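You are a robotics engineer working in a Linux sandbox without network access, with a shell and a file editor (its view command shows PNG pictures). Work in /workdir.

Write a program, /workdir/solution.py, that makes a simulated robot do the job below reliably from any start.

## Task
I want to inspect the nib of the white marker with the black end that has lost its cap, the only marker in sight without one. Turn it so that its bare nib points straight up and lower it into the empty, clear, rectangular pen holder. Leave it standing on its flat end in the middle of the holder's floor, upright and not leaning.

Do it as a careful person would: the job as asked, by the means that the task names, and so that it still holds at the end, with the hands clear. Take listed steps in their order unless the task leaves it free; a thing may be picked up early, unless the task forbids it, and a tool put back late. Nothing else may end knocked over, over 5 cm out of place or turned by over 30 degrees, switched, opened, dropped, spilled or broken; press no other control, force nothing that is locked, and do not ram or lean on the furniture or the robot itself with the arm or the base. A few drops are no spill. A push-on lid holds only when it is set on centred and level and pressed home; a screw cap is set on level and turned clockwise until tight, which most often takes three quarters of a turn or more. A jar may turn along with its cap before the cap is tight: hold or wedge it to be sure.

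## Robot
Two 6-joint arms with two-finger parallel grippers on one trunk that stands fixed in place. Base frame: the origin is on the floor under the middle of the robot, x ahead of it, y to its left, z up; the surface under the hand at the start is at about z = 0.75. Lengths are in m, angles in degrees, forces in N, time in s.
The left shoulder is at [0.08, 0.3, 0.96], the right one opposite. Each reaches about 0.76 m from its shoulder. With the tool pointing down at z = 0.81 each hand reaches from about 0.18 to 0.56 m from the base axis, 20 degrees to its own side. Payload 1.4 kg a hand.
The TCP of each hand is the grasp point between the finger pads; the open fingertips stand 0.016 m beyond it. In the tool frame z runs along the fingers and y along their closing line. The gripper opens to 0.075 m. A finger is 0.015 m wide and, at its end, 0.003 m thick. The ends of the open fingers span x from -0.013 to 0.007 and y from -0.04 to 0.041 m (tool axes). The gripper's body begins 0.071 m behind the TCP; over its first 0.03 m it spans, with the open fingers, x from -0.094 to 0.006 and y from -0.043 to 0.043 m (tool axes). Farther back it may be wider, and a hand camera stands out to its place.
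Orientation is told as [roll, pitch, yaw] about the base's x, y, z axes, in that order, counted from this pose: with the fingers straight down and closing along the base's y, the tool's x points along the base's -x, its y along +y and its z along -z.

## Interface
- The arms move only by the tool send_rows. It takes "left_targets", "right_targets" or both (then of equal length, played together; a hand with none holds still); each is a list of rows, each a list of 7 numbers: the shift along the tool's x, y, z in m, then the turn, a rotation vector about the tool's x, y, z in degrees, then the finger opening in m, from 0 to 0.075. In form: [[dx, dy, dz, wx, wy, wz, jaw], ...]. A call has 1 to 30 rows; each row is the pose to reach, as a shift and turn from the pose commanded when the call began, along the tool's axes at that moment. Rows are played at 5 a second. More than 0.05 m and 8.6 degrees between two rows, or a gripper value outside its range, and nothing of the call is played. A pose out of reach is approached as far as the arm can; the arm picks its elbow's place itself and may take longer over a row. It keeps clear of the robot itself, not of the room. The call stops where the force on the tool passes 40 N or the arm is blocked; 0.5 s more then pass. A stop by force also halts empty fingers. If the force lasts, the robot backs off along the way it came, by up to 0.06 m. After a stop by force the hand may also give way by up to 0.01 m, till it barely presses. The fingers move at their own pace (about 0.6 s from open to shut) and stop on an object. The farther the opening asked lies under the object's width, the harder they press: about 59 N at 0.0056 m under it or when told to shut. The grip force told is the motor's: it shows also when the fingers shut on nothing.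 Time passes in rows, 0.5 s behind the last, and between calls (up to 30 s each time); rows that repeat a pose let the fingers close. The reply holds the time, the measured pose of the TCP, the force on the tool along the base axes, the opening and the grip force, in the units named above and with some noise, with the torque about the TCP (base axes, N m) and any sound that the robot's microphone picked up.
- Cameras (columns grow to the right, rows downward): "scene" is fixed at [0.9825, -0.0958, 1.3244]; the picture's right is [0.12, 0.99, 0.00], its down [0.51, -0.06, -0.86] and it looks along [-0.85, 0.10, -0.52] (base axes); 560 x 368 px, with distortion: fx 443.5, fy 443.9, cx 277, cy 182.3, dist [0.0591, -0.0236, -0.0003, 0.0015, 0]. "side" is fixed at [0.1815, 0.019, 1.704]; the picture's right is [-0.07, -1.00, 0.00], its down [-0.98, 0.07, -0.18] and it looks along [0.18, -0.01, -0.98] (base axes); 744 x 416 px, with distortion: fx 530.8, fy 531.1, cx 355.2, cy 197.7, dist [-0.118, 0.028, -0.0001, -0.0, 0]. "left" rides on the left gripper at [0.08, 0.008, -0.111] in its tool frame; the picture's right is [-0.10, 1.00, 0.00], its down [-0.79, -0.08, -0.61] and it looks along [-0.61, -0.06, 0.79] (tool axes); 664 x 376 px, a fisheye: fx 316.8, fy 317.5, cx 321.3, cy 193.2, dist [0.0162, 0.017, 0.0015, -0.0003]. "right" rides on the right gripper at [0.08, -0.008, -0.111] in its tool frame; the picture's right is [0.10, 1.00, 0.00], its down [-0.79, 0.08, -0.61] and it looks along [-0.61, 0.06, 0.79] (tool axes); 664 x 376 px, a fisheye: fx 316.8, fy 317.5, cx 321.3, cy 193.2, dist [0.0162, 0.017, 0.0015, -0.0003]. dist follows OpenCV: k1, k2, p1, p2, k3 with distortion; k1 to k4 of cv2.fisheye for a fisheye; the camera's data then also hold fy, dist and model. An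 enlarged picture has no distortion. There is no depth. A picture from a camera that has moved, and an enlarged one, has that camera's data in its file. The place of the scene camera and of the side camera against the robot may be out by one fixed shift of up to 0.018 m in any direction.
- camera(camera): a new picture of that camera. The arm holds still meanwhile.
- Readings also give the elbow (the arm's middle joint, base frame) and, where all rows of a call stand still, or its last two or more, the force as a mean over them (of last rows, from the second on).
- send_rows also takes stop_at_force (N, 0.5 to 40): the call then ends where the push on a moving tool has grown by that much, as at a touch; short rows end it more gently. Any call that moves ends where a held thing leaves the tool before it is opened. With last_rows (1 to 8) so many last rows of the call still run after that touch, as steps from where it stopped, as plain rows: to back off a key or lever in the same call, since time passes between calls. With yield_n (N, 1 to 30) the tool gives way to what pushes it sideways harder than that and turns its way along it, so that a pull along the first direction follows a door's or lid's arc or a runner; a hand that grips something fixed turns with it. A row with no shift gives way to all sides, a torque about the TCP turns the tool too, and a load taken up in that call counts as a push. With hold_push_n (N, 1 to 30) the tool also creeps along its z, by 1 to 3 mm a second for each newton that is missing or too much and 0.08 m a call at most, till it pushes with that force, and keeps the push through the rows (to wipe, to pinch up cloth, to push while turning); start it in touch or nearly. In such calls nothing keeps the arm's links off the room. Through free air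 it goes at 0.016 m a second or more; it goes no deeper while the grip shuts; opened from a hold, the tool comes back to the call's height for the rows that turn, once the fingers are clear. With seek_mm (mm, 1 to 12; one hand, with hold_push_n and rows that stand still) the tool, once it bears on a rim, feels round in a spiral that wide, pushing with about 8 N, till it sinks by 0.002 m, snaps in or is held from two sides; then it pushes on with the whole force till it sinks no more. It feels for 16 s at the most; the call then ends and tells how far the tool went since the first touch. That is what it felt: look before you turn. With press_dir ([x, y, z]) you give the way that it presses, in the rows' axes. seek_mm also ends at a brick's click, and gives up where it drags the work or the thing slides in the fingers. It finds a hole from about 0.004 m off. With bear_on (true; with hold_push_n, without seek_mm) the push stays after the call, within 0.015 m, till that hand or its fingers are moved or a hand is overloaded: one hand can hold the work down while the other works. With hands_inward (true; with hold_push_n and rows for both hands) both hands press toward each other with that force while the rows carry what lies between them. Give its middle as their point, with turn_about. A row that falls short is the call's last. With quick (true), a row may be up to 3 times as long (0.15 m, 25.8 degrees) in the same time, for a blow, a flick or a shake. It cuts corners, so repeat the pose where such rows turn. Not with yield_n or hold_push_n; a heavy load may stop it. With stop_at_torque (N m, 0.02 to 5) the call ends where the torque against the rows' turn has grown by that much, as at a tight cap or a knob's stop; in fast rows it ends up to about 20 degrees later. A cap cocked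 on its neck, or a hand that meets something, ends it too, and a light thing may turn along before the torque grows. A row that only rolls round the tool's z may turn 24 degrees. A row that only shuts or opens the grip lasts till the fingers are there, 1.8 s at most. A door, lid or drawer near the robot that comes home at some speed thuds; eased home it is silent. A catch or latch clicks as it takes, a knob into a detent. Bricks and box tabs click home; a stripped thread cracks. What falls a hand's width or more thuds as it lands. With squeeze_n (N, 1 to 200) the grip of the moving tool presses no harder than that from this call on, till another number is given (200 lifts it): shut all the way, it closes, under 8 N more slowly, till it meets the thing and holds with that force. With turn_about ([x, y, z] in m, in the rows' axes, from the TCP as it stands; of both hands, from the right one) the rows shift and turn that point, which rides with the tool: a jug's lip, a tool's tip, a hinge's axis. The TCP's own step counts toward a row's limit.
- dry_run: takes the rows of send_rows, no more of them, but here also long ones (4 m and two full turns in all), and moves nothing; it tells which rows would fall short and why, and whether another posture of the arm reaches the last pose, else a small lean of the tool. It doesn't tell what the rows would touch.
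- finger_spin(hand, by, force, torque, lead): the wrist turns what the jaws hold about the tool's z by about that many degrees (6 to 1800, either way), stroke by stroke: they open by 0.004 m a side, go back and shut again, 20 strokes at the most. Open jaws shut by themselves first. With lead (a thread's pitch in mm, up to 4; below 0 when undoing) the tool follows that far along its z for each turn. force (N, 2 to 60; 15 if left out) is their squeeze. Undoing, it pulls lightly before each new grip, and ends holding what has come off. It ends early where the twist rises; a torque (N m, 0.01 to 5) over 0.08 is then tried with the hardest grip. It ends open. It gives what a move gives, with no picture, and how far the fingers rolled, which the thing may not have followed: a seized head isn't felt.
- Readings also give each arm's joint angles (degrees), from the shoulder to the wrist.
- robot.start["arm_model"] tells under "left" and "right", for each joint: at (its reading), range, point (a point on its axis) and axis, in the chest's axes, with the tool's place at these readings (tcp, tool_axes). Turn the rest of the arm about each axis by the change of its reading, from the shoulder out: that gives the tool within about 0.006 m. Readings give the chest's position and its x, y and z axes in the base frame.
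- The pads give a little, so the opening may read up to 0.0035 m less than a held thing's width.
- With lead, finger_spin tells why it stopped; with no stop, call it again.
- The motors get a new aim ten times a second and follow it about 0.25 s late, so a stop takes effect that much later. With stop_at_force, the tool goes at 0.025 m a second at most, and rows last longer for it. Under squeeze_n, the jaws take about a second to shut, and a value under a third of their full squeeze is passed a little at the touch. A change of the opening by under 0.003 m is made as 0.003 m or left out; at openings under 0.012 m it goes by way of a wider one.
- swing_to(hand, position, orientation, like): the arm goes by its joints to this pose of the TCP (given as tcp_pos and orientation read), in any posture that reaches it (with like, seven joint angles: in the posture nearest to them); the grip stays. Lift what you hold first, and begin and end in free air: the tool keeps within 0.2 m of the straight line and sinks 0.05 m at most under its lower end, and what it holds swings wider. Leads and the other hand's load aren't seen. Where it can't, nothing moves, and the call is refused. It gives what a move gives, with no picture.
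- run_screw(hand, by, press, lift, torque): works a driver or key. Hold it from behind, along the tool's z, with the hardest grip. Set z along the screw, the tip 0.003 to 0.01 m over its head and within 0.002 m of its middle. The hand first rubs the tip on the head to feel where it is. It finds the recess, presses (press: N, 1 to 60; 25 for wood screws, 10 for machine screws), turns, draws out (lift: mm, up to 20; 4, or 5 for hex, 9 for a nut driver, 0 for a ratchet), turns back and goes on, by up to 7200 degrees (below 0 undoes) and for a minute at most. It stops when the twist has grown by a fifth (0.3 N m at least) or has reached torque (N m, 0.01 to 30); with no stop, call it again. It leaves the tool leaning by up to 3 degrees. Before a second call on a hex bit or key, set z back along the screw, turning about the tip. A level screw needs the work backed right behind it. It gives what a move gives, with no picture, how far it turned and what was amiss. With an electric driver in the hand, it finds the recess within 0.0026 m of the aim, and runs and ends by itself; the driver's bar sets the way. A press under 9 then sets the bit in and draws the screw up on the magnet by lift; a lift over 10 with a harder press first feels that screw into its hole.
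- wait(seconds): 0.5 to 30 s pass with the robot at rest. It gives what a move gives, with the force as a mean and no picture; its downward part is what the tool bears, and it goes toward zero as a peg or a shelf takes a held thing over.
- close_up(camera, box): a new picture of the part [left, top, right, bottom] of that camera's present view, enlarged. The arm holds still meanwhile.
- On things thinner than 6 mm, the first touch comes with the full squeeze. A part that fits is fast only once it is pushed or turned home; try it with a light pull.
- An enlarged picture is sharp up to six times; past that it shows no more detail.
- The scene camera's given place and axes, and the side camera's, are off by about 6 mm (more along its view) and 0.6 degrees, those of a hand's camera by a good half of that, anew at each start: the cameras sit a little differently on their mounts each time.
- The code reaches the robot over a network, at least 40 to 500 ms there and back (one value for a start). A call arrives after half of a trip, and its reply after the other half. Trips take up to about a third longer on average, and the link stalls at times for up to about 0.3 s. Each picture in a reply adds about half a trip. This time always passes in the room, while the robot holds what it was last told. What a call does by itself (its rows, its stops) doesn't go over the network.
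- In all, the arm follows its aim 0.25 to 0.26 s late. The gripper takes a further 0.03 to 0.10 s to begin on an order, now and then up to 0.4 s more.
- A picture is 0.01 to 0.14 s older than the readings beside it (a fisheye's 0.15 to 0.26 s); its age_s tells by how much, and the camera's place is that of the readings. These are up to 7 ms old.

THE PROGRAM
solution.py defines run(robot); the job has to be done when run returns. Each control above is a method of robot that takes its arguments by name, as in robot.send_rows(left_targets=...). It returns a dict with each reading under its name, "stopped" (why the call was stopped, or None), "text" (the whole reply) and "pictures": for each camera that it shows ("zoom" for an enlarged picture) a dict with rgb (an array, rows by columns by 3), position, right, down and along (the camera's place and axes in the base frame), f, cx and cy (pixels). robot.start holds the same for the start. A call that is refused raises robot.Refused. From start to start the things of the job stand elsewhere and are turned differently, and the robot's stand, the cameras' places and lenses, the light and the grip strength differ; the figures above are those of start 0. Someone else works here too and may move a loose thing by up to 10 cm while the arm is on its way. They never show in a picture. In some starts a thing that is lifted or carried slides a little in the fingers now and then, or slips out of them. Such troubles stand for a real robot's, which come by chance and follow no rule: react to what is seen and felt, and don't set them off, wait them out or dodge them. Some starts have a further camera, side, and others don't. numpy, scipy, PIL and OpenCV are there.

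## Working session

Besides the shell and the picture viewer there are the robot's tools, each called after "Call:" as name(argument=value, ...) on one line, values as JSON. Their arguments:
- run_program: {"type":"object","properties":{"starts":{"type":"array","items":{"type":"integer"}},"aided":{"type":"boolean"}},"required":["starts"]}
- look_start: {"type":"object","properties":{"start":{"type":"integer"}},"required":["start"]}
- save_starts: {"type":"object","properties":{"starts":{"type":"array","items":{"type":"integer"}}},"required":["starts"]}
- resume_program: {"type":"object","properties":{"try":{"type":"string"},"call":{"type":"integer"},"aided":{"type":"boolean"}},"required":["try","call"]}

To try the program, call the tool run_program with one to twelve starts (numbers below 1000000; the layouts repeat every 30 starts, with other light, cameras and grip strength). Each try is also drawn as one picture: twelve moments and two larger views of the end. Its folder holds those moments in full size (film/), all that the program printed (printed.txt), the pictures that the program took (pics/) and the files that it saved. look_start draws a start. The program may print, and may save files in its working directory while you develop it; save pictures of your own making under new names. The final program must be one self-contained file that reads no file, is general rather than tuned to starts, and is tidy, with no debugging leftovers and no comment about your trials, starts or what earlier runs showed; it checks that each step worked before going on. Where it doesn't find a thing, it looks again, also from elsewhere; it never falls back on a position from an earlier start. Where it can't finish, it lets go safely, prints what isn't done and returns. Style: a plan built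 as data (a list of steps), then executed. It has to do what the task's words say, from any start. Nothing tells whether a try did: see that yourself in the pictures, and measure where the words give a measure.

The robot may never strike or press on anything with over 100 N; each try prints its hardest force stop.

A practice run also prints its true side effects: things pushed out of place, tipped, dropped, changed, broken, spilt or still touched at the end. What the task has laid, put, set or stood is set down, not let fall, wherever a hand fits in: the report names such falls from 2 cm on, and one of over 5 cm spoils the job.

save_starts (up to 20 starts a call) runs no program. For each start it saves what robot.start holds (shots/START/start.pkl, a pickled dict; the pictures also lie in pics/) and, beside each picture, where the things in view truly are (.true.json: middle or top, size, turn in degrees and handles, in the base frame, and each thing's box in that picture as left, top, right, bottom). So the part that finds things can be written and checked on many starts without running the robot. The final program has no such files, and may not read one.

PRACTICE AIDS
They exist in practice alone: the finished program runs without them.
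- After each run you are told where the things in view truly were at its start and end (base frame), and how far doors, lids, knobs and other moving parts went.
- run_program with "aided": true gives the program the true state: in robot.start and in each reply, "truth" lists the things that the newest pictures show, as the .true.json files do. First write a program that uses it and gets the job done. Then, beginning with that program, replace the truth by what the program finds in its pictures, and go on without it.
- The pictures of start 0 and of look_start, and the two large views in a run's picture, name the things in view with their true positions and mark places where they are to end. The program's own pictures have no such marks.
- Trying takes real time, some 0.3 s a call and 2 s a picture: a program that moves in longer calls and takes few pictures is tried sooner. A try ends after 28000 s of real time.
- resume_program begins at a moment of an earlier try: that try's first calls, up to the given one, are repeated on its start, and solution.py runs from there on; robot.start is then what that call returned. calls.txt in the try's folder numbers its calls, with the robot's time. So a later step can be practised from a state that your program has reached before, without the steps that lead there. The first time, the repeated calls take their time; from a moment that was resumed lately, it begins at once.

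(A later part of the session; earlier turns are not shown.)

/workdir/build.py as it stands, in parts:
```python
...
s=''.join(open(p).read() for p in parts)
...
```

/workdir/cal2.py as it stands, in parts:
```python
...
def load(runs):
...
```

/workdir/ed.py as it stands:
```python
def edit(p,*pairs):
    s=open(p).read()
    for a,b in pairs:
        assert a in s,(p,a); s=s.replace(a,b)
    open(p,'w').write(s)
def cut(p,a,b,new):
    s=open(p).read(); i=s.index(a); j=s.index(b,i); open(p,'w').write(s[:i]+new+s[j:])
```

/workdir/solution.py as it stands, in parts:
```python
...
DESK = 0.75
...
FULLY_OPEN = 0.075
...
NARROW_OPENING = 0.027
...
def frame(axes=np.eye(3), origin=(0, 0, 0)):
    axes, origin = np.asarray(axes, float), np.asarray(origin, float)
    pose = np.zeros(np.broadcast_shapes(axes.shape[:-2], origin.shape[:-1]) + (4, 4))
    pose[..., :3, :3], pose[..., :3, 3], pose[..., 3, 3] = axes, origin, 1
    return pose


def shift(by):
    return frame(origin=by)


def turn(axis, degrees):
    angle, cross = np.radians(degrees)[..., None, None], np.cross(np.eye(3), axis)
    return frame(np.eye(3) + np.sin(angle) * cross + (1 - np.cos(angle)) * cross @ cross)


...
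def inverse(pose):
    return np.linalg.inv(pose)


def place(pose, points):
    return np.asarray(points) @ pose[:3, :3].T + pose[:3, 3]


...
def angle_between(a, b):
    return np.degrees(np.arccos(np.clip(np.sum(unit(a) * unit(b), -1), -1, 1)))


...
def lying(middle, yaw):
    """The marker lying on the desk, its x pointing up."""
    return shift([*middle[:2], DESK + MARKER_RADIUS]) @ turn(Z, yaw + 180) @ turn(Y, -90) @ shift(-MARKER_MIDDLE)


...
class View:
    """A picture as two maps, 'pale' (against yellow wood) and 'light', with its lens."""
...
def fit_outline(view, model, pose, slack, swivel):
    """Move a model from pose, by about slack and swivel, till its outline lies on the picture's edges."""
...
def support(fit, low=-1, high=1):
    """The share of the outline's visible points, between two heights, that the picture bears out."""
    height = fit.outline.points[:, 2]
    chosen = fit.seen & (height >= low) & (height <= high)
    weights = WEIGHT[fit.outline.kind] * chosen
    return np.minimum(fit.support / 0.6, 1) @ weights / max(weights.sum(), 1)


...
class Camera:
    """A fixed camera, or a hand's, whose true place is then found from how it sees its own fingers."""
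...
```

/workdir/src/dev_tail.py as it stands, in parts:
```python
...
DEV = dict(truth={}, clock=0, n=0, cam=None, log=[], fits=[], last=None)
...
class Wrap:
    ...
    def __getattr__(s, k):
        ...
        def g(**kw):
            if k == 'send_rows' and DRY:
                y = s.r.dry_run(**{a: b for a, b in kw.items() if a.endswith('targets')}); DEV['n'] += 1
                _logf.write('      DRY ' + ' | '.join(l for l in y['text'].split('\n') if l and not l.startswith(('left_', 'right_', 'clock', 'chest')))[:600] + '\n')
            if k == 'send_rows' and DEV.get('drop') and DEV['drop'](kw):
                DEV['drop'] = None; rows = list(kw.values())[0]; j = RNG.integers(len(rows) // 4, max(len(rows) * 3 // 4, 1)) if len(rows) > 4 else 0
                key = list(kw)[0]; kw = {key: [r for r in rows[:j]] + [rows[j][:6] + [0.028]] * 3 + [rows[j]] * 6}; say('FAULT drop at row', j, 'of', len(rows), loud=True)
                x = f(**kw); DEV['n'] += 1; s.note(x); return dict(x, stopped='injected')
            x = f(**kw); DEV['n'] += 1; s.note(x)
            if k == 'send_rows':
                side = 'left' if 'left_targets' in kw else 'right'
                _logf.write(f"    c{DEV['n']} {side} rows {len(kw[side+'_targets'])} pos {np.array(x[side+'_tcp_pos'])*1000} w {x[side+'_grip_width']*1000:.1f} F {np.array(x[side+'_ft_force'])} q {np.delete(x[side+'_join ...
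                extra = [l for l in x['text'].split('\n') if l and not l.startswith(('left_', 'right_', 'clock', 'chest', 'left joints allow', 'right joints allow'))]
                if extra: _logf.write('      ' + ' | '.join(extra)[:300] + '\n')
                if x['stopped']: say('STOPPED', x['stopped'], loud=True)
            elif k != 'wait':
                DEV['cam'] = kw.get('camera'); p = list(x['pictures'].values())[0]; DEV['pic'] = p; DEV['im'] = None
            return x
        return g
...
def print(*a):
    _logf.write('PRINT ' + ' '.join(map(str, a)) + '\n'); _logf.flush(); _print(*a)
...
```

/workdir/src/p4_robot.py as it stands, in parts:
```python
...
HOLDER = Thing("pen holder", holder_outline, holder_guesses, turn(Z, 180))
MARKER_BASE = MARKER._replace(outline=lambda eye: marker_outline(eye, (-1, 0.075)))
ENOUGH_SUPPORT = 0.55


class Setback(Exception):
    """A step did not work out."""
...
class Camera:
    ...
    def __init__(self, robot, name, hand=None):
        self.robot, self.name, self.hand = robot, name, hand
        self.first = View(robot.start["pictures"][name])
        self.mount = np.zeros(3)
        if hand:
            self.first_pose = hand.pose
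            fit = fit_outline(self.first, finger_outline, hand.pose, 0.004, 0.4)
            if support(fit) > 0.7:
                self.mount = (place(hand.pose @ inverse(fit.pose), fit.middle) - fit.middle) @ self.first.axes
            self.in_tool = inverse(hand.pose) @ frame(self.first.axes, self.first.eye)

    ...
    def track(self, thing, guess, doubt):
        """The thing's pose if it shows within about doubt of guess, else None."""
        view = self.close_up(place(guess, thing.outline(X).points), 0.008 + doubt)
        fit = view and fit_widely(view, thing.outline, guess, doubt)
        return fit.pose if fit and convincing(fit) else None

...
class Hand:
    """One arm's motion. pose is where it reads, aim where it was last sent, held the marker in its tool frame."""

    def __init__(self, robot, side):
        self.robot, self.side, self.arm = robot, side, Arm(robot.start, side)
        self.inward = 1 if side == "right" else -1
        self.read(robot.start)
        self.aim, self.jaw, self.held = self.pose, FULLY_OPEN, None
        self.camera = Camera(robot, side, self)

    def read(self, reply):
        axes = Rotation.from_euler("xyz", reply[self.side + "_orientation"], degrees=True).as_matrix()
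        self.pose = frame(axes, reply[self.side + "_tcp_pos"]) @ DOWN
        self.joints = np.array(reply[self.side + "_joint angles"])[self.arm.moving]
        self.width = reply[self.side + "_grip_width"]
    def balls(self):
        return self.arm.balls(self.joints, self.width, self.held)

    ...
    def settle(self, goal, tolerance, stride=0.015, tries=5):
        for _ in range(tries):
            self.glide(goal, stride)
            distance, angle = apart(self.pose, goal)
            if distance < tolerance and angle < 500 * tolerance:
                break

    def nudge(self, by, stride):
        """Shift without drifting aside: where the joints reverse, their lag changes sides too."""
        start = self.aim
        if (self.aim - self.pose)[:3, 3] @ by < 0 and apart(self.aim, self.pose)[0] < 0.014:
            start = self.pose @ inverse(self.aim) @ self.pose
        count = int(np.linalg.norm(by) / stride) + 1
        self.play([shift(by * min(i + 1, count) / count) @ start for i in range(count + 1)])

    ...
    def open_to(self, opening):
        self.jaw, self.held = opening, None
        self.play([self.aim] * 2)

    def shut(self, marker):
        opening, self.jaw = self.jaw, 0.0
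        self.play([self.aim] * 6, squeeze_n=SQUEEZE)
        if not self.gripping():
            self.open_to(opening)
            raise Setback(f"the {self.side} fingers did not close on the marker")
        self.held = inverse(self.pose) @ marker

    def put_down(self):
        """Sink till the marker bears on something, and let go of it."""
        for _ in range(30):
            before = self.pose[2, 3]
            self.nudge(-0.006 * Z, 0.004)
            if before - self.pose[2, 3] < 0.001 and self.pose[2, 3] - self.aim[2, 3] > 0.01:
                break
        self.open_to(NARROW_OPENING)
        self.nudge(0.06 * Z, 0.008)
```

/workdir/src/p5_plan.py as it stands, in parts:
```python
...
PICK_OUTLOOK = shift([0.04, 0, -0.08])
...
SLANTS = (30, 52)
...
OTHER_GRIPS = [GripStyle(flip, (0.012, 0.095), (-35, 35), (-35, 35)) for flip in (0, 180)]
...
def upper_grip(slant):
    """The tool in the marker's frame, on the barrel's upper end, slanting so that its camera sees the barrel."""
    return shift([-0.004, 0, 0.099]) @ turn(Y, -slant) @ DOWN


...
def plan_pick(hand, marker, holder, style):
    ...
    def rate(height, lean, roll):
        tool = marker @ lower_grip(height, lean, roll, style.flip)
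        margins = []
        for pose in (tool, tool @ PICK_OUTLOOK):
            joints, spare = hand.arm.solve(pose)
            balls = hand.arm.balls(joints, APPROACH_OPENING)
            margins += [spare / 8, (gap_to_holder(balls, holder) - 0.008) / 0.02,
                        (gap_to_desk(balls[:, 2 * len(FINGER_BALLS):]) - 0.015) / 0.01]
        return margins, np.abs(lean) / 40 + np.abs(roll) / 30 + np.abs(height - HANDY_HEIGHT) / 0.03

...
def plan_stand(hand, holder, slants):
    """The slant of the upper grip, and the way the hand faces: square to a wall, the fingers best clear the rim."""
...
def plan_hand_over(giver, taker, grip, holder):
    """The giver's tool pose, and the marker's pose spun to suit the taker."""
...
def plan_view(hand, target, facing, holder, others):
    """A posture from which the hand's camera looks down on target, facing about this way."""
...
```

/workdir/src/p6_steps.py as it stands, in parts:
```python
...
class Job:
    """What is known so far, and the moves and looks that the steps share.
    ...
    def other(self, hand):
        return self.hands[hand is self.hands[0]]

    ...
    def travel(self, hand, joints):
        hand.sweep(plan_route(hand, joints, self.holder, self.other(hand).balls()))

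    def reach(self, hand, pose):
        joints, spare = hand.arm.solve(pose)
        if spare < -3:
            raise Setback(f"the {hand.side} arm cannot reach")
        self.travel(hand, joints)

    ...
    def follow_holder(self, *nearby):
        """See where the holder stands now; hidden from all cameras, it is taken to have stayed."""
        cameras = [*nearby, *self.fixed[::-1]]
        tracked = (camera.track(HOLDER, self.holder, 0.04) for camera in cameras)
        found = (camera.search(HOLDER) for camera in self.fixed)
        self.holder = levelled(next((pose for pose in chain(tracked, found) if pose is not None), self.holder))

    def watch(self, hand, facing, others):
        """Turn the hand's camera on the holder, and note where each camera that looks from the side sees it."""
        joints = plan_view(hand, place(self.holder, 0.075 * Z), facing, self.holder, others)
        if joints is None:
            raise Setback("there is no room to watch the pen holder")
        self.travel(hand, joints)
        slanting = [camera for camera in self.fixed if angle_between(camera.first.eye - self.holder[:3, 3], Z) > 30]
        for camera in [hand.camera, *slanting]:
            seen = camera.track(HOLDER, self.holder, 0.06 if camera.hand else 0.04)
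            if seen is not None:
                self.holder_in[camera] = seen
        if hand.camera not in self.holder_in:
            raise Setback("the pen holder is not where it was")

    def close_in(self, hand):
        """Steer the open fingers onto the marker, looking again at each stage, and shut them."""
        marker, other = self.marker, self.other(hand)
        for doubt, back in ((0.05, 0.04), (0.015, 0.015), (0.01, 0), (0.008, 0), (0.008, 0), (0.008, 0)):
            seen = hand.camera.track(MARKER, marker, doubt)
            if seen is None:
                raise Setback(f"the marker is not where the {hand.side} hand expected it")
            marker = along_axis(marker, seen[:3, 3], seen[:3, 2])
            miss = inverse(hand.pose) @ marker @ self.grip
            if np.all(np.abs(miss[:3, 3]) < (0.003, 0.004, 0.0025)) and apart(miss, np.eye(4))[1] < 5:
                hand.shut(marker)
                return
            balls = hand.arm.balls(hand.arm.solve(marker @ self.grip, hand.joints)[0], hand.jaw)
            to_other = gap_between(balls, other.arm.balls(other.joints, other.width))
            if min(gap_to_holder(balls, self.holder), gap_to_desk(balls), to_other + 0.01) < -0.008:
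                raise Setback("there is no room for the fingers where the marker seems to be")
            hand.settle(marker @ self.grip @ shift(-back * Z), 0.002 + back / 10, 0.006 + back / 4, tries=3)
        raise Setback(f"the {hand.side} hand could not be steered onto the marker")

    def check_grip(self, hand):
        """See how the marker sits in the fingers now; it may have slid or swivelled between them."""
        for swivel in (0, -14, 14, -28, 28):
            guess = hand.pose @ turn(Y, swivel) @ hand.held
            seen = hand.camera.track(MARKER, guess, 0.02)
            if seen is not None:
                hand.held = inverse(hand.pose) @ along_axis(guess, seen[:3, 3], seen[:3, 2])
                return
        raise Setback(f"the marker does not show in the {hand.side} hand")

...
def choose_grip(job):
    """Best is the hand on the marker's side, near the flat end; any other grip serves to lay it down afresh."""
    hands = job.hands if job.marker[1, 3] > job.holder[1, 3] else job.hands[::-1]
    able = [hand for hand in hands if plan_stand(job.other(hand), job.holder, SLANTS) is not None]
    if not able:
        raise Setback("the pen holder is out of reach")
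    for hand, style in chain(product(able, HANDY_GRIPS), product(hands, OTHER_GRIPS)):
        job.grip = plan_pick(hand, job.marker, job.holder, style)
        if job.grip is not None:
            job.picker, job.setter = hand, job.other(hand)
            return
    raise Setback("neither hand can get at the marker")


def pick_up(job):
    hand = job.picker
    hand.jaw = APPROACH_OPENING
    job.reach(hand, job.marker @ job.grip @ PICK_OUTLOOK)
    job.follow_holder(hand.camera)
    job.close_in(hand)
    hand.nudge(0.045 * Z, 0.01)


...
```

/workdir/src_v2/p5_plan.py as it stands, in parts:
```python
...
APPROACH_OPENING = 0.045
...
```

View /workdir/view/m.png

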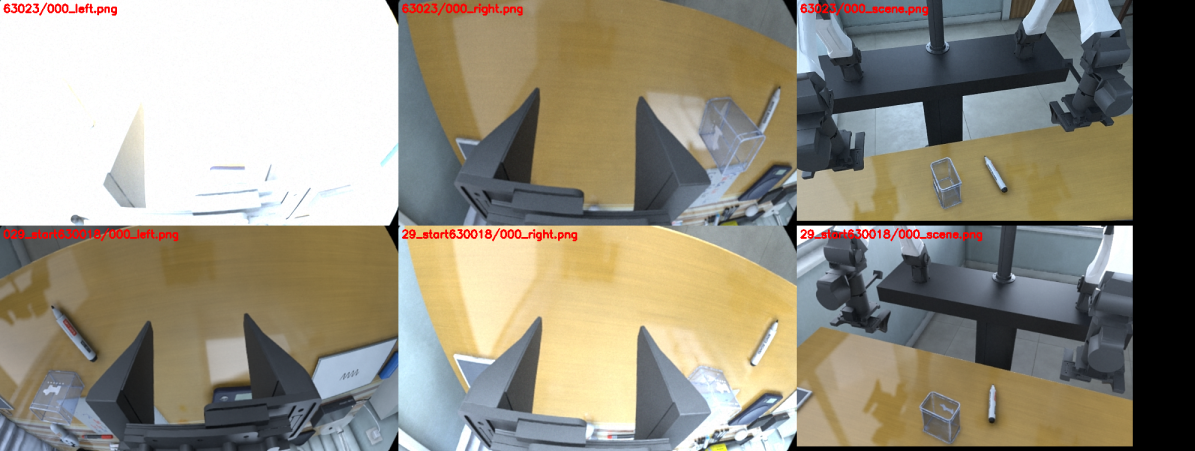

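```bash
cd /workdir
cat > /tmp/ol.py <<'E'
import sys,glob,pickle; sys.path.insert(0,'/workdir')
from solution import *
np.set_printoptions(precision=1,suppress=True,linewidth=200)
E=[];seen=set()
for f in sorted(glob.glob('runs/*/fits.pkl')):
    n=f.split('start')[1].split('/')[0]
    try: F=pickle.load(open(f,'rb'))
    except Exception as e: continue
    P=[x for x in F if x.get('step') and 'pick' in str(x['step']) and x['kind']=='M' and x['cam']=='left']
    Q=[]
    for x in P:
        if Q and x['n']-Q[-1]['n']>6: break
        Q.append(x)
    if len(Q)<3 or n in seen or Q[-1]['sup']<.6: continue
    seen.add(n)
    a,b=Q[0]['guess'],Q[-1]['pose']
    d=inverse(a)@b
    E.append([*(place(d,0.042*Z)-0.042*Z)*1000, np.degrees(d[1,2]), np.degrees(d[0,2])])
E=np.array(E); print(len(E),'up, lateral, along (mm), yaw, pitch'); print('mean',E.mean(0),'sd',E.std(0)); print('min',E.min(0),'max',E.max(0))
# exposure
def gain(rgb,g): return np.clip(255*((rgb/255.)**2.2*g)**(1/2.2),0,255).astype(np.uint8)
import os
for f in sorted(glob.glob('runs/*/fits.pkl'))[-40::10]:
    F=pickle.load(open(f,'rb')); d=os.path.dirname(f)
    first={c:cv2.imread(f'{d}/pics/000_{c}.png') for c in ('left','right')}
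    H=[x for x in F if x['cam'] in first and x['sup']>.7]
    pickM=[x for x in H if x['kind']=='M'][:1]; hold=[x for x in H if x['kind']=='H' and x['cam']=='left' and 'lower' in str(x.get('step'))][:1]
    for x in pickM+hold:
        rgb=cv2.imread(f"{d}/z{x['n']:03d}.png")[...,::-1]; out=[]
        for g in (1,3,5,8,12,20):
            v=View(dict(x['pic'],rgb=gain(rgb,g))); v.eye=x['eye']
            ft=fit_outline(v,holder_outline if x['kind']=='H' else marker_outline,x['pose'],0.004,3)
            out.append(f"{np.median(gain(first[x['cam']],g).min(2)):.0f}:{support(ft):.2f}")
        print(d[5:],x['kind'],*out)
E
python3 /tmp/ol.py
```

```text
59 up, lateral, along (mm), yaw, pitch
mean [ 0.9 -2.7  1.8 -0.5 -0.2] sd [1.7 8.4 6.9 2.2 1.9]
min [ -6.1 -23.4 -11.2  -5.4  -4.7] max [ 4.2 19.5 16.8  4.6  3.7]
019_start15 M 78:0.83 128:0.83 162:0.84 200:0.79 241:0.61 255:0.34
020_start864208 M 101:0.84 166:0.85 209:0.86 255:0.77 255:0.66 255:0.33
020_start864208 H 101:0.90 166:0.85 209:0.62 255:0.31 255:0.12 255:0.04
023_start29 M 57:0.90 95:0.90 120:0.90 149:0.87 179:0.82 226:0.70
023_start29 H 57:0.87 95:0.82 120:0.59 149:0.50 179:0.32 226:0.09
026_start12 M 68:0.88 112:0.88 141:0.88 174:0.86 210:0.80 255:0.63
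026_start12 H 68:0.81 112:0.77 141:0.60 174:0.26 210:0.12 255:0.05
```

```bash
cd /workdir && cat ed.py build.py; sed -n '80,200p' src/dev_tail.py | cut -c1-220
```

```text
def edit(p,*pairs):
    s=open(p).read()
    for a,b in pairs:
        assert a in s,(p,a); s=s.replace(a,b)
    open(p,'w').write(s)
def cut(p,a,b,new):
    s=open(p).read(); i=s.index(a); j=s.index(b,i); open(p,'w').write(s[:i]+new+s[j:])
import sys,glob,time
parts=sorted(glob.glob('src/p[0-9]_*.py'))
s=''.join(open(p).read() for p in parts)
if len(sys.argv)>1: s+=open('src/dev_tail.py').read().replace('@VERBOSE@',str(sys.argv[1]=='v')).replace('@FAULTS@',sys.argv[2] if len(sys.argv)>2 else '[]').replace('@NOSIDE@',str('n' in sys.argv[1])).replace('@STAMP@',str(int(time.time())))
open('solution.py','w').write(s); compile(s,'solution.py','exec'); print(len(s.splitlines()),'lines')
_play = Hand.play
def play(s, poses, **k):
    q, sp = s.arm.solve(np.array(poses), s.joints)
    _logf.write(f"      want pos {poses[-1][:3,3]*1000} q {q[-1]} range {q.min(0)} {q.max(0)}\n")
    _play(s, poses, **k)
Hand.play = play
_settle = Hand.settle
def settle(s, goal, *a, **k):
    n = DEV['n']; _settle(s, goal, *a, **k)
    say(f"  settle {s.side} calls {DEV['n']-n} miss {(s.pose-goal)[:3,3]*1000} {apart(s.pose, goal)[1]:.1f} lead {(s.aim-s.pose)[:3,3]*1000}")
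Hand.settle = settle
_pick = plan_pick
def plan_pick(hand, marker, holder, style):
    r = _pick(hand, marker, holder, style)
    if r is not None: say('grip', hand.side, style.flip, 'other' if style in OTHER_GRIPS else 'handy', f"h {place(r, 0.011*Z)[2]*1000:.0f} z {r[:3,2]*100}", loud=bool(FAULTS))
    return r
_grip = Job.check_grip
def check_grip(s, hand):
    _grip(s, hand); say(f"held {hand.side} foot {hand.held[:3,3]*1000} axis {hand.held[:3,2]*100} w {hand.width*1000:.1f}")
Job.check_grip = check_grip
FAULTS = @FAULTS@
def _jolt(d):
    a = RNG.uniform(0, 2 * np.pi); return np.array([np.cos(a), np.sin(a), 0]) * RNG.uniform(0.3, 1) * d
def _before(name, job):
    F = DEV.get('fault')
    if F and F[0] == 'relay' and F[2] == 0 and name == 'pick_up':
        h = job.picker = job.hands[1]; job.setter = job.hands[0]
        job.grip = next(g for g in (plan_pick(h, job.marker, job.holder, st) for st in HANDY_GRIPS + OTHER_GRIPS) if g is not None)
    if not F or F[1] != name: return
    kind = F[0]
    if kind != 'slide': DEV['fault'] = None
    if kind == 'marker':
        j = _jolt(.1); job.marker = shift(j) @ turn_about(place(job.marker, MARKER_MIDDLE), Z * RNG.uniform(-.5, .5)) @ job.marker; say('FAULT marker', j * 1000, loud=True)
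    if kind == 'holder':
        j = _jolt(.1); job.holder = shift(j) @ job.holder @ turn(Z, RNG.uniform(-25, 25)); say('FAULT holder', j * 1000, loud=True)
    if kind == 'drop':
        DEV['drop'] = lambda kw: list(kw.values())[0][0][6] == 0 and len(list(kw.values())[0]) > 2 and 'squeeze_n' not in kw and (len(F) < 3 or job.relative[2, 3] < F[2])
    if kind == 'relay':
        h = job.picker; job.check_grip(h)
        for _ in range(300):
            mid = place(job.home, MARKER_MIDDLE) + _jolt(F[2]) if F[2] > 0 else job.holder[:3, 3] + [-.02, -.12, 0] + _jolt(.04); yaw = RNG.uniform(*F[3])
            pose = shift(0.025 * Z) @ lying(mid, yaw) @ inverse(h.held); q, sp = h.arm.solve(pose)
            if sp > 3 and mid[0] > .36 and mid[0] < job.home[0, 3] + 0.0 and gap_to_holder(h.arm.balls(q, 0.04, h.held), job.holder) > 0.02: break
        if len(F) > 4: DEV['fault'] = F[:3] + F[4:]; HANDY_GRIPS.reverse()
        say('FAULT relay', mid * 1000, yaw, loud=True); job.reach(h, pose); h.put_down(); raise Setback('injected')
    if kind == 'slide':
        DEV['slid'] = turn(Y, F[2]) ; DEV['grip0'] = job.grip; job.grip = shift(F[3] * Z) @ job.grip @ DEV['slid']; say('FAULT slide', F, loud=True)
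def _after(name, job):
    F = DEV.get('fault')
    if F and F[0] == 'slide' and F[1] == name:
        DEV['fault'] = None; h = job.picker if name == 'pick_up' else job.setter; h.held = inverse(DEV['grip0']); job.grip = DEV['grip0']
def _traced(f):
    def g(job):
        say('==', f.__name__); DEV['step'] = f.__name__; _before(f.__name__, job); f(job); _after(f.__name__, job)
    g.__name__ = f.__name__
    return g
for _l in (REGROUP, TAKE_OUT, FETCH, TURN, HAND_BACK, STAND, GIVE_UP): _l[:] = [s._replace(action=_traced(s.action)) for s in _l]
_print = print
def print(*a):
    _logf.write('PRINT ' + ' '.join(map(str, a)) + '\n'); _logf.flush(); _print(*a)
_run = run
def run(robot):
    global RNG
    seed = int(np.asarray(robot.start['pictures']['scene']['rgb'], np.int64).sum()); RNG = np.random.default_rng(seed)
    if FAULTS:
        import os, glob
        k = 0
        try:
            while True:
                try: os.close(os.open(f'/tmp/fault_@STAMP@_{k}', os.O_CREAT | os.O_EXCL)); break
                except FileExistsError: k += 1
        except OSError: k = seed
        DEV['fault'] = FAULTS[k % len(FAULTS)]; say('fault', k, DEV['fault'], loud=True)
    if NOSIDE: robot.start['pictures'].pop('side', None)
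    _run(Wrap(robot)); say('end', true_line(), loud=True)
```

```bash
cd /workdir && rm -rf src_v3 && cp -r src src_v3 && ls src && python3 - <<'E'
from ed import *
edit('src/p4_robot.py',
('''        self.mount = np.zeros(3)
        if hand:
''','''        self.washed_out = np.median(np.min(robot.start["pictures"][name]["rgb"], 2)) > 235
        self.mount = np.zeros(3)
        if hand:
'''),
('''        self.camera = Camera(robot, side, self)
''','''        self.camera = Camera(robot, side, self)
        self.blind = self.camera.washed_out
        self.pick_opening = FULLY_OPEN if self.blind else APPROACH_OPENING
'''),
('''    def put_down(self):
        """Sink till the marker bears on something, and let go of it."""
''','''    def sink(self):
        """Go down till the hand or its load bears on something."""
'''),
('''                break
        self.open_to(NARROW_OPENING)
        self.nudge(0.06 * Z, 0.008)
''','''                break

    def put_down(self):
        self.sink()
        self.open_to(NARROW_OPENING)
        self.nudge(0.06 * Z, 0.008)
'''))
edit('src/p5_plan.py',("hand.arm.balls(joints, APPROACH_OPENING)","hand.arm.balls(joints, hand.pick_opening)"))
cut('src/p6_steps.py','        joints = plan_view(hand, place(self.holder, 0.075 * Z)','    def close_in','''        joints = None if hand.blind else plan_view(hand, place(self.holder, 0.075 * Z), facing, self.holder, others)
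        if joints is not None:
            self.travel(hand, joints)
            self.note_holder(hand.camera, 0.06)
        for camera in self.fixed:
            if hand.camera not in self.holder_in or angle_between(camera.first.eye - self.holder[:3, 3], Z) > 30:
                self.note_holder(camera, 0.04)
        if not self.holder_in:
            raise Setback("the pen holder is not where it was")

    def note_holder(self, camera, doubt):
        seen = camera.track(HOLDER, self.holder, doubt)
        if seen is not None:
            self.holder_in[camera] = seen

    def feel_for(self, hand):
        """With no picture to steer by, lower the wide open fingers round the marker onto the desk and shut them."""
        hand.settle(shift(0.02 * Z) @ self.marker @ self.grip, 0.003)
        hand.sink()
        hand.shut(hand.pose @ inverse(self.grip))

''')
edit('src/p6_steps.py',
('''        for swivel in (0, -14, 14, -28, 28):
''','''        if hand.blind:
            return
        for swivel in (0, -14, 14, -28, 28):
'''),
('''    able = [hand for hand in hands if plan_stand(job.other(hand), job.holder, SLANTS) is not None]
    if not able:
        raise Setback("the pen holder is out of reach")
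''','''    able = [job.other(setter) for setter in hands[::-1]
            if not setter.blind and plan_stand(setter, job.holder, SLANTS) is not None]
    if not able:
        raise Setback("no hand with a working camera reaches the pen holder")
'''),
('''    hand.jaw = APPROACH_OPENING
    job.reach(hand, job.marker @ job.grip @ PICK_OUTLOOK)
    job.follow_holder(hand.camera)
    job.close_in(hand)
''','''    hand.jaw = hand.pick_opening
    job.reach(hand, job.marker @ job.grip @ PICK_OUTLOOK)
    job.follow_holder(hand.camera)
    if hand.blind:
        job.feel_for(hand)
    else:
        job.close_in(hand)
'''),
('''        """Turn the hand's camera on the holder, and note where each camera that looks from the side sees it."""
''','''        """Turn the hand's camera on the holder and note where each sees it; steep fixed views are a last resort."""
'''))
edit('src/p4_robot.py',
('''        self.washed_out = np.median(np.min(robot.start["pictures"][name]["rgb"], 2)) > 235
''',''),
('''        self.blind = self.camera.washed_out
''','''        self.blind = np.median(np.min(robot.start["pictures"][side]["rgb"], 2)) > WASHED_OUT
'''),
('''ENOUGH_SUPPORT = 0.55
''','''ENOUGH_SUPPORT = 0.55
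WASHED_OUT = 235
'''),
('''    """One arm's motion. pose is where it reads, aim where it was last sent, held the marker in its tool frame."""
''','''    """One arm's motion.

    pose is where it reads, aim where it was last sent, and held the marker in its tool frame. A hand is blind
    if its camera is so overexposed that a white marker does not show.
    """
'''))
edit('src/dev_tail.py',
('''                DEV['cam'] = kw.get('camera'); p = list(x['pictures'].values())[0]; DEV['pic'] = p; DEV['im'] = None
''','''                DEV['cam'] = kw.get('camera'); p = list(x['pictures'].values())[0]; DEV['pic'] = p; DEV['im'] = None; _expose(DEV['cam'], p)
'''),
('''    if NOSIDE: robot.start''','''    if DEV.get('fault') and DEV['fault'][0] == 'gain':
        DEV['gain'] = DEV.pop('fault'); _expose(DEV['gain'][1], robot.start['pictures'][DEV['gain'][1]])
    if NOSIDE: robot.start'''),
('''_run = run
''','''def _expose(cam, p):
    G = DEV.get('gain')
    if G and G[1] == cam: p['rgb'] = np.clip(np.asarray(p['rgb'], float) * G[2] ** (1 / 2.2), 0, 255).astype(np.uint8)
_run = run
'''))
E
python3 build.py && awk 'length>120' solution.py | wc -l && cat > /tmp/blind.py <<'E'
import sys,json,pickle; sys.path.insert(0,'/workdir')
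from solution import *
class R:
    def __init__(s,start): s.start=start
for side in ('left','right'):
  out=[]
  for n in range(30):
    st=pickle.load(open(f'shots/{n}/start.pkl','rb')); st['pictures'][side]['rgb']=np.full_like(st['pictures'][side]['rgb'],255)
    T={}
    for c in ('side','scene'):
        for t in json.load(open(f'shots/{n}/pics/000_{c}.true.json'))['things']: T[t['name']]=t
    h,m=T['pen holder'],T['black dry-wipe marker']
    job=Job(R(st)); job.holder=shift([*h['centre'][:2],DESK])@turn(Z,h['yaw']); job.marker=lying(m['centre'],m['yaw'])
    try:
        choose_grip(job); job.picker.held=inverse(job.grip)
        stand=plan_stand(job.setter,job.holder,SLANTS)
        meet=None if stand is None else plan_hand_over(job.picker,job.setter,upper_grip(stand[0]),job.holder)
        out.append(f"{n}:{job.picker.side[0]}{place(job.grip,0.011*Z)[2]*1000:.0f}/{angle_between(job.grip[:3,2],-X):.0f}"+('' if meet is not None else ' NOMEET'))
    except Setback as e: out.append(f'{n}:FAIL({str(e)[:8]})')
  print('blind',side,*out,flush=True)
E
python3 /tmp/blind.py
```

```text
dev_tail.py
p1_base.py
p2_vision.py
p3_arm.py
p4_robot.py
p5_plan.py
p6_steps.py
1372 lines
0
blind left 0:l42/0 1:l42/0 2:l42/6 3:l42/0 4:l43/5 5:l43/7 6:l42/12 7:l43/12 8:l42/0 9:l42/13 10:l42/0 11:l42/0 12:l47/21 13:l42/6 14:l42/19 15:l42/7 16:l42/1 17:l43/10 18:l42/10 19:l42/0 20:l43/12 21:l42/0 22:l42/0 23:l42/0 24:l44/18 25:l42/0 26:l42/0 27:l43/7 28:l42/7 29:l42/0
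blind right 0:r44/24 1:r44/24 2:FAIL(no hand ) 3:r44/19 4:r44/16 5:r43/19 6:r39/15 7:r48/28 8:r48/28 9:r43/20 10:r44/24 11:r44/24 12:l43/12 13:r43/19 14:l43/14 15:l42/7 16:r45/22 17:l43/12 18:r45/20 19:FAIL(no hand ) 20:r48/28 21:r47/26 22:r44/24 23:r44/24 24:FAIL(no hand ) 25:r44/24 26:r44/24 27:r44/19 28:l42/7 29:r44/24
```

```bash
cd /workdir && python3 - <<'E'
from ed import *
edit('src/p6_steps.py',("product(hands, OTHER_GRIPS))","product([*able, *hands], OTHER_GRIPS))"))
E
python3 build.py q "[('gain','left',200),('gain','right',200),('gain','left',200),('gain','left',9),('gain','right',200),('gain','left',200),('gain','right',9),('gain','scene',200)]"
```

```text
1531 lines
```

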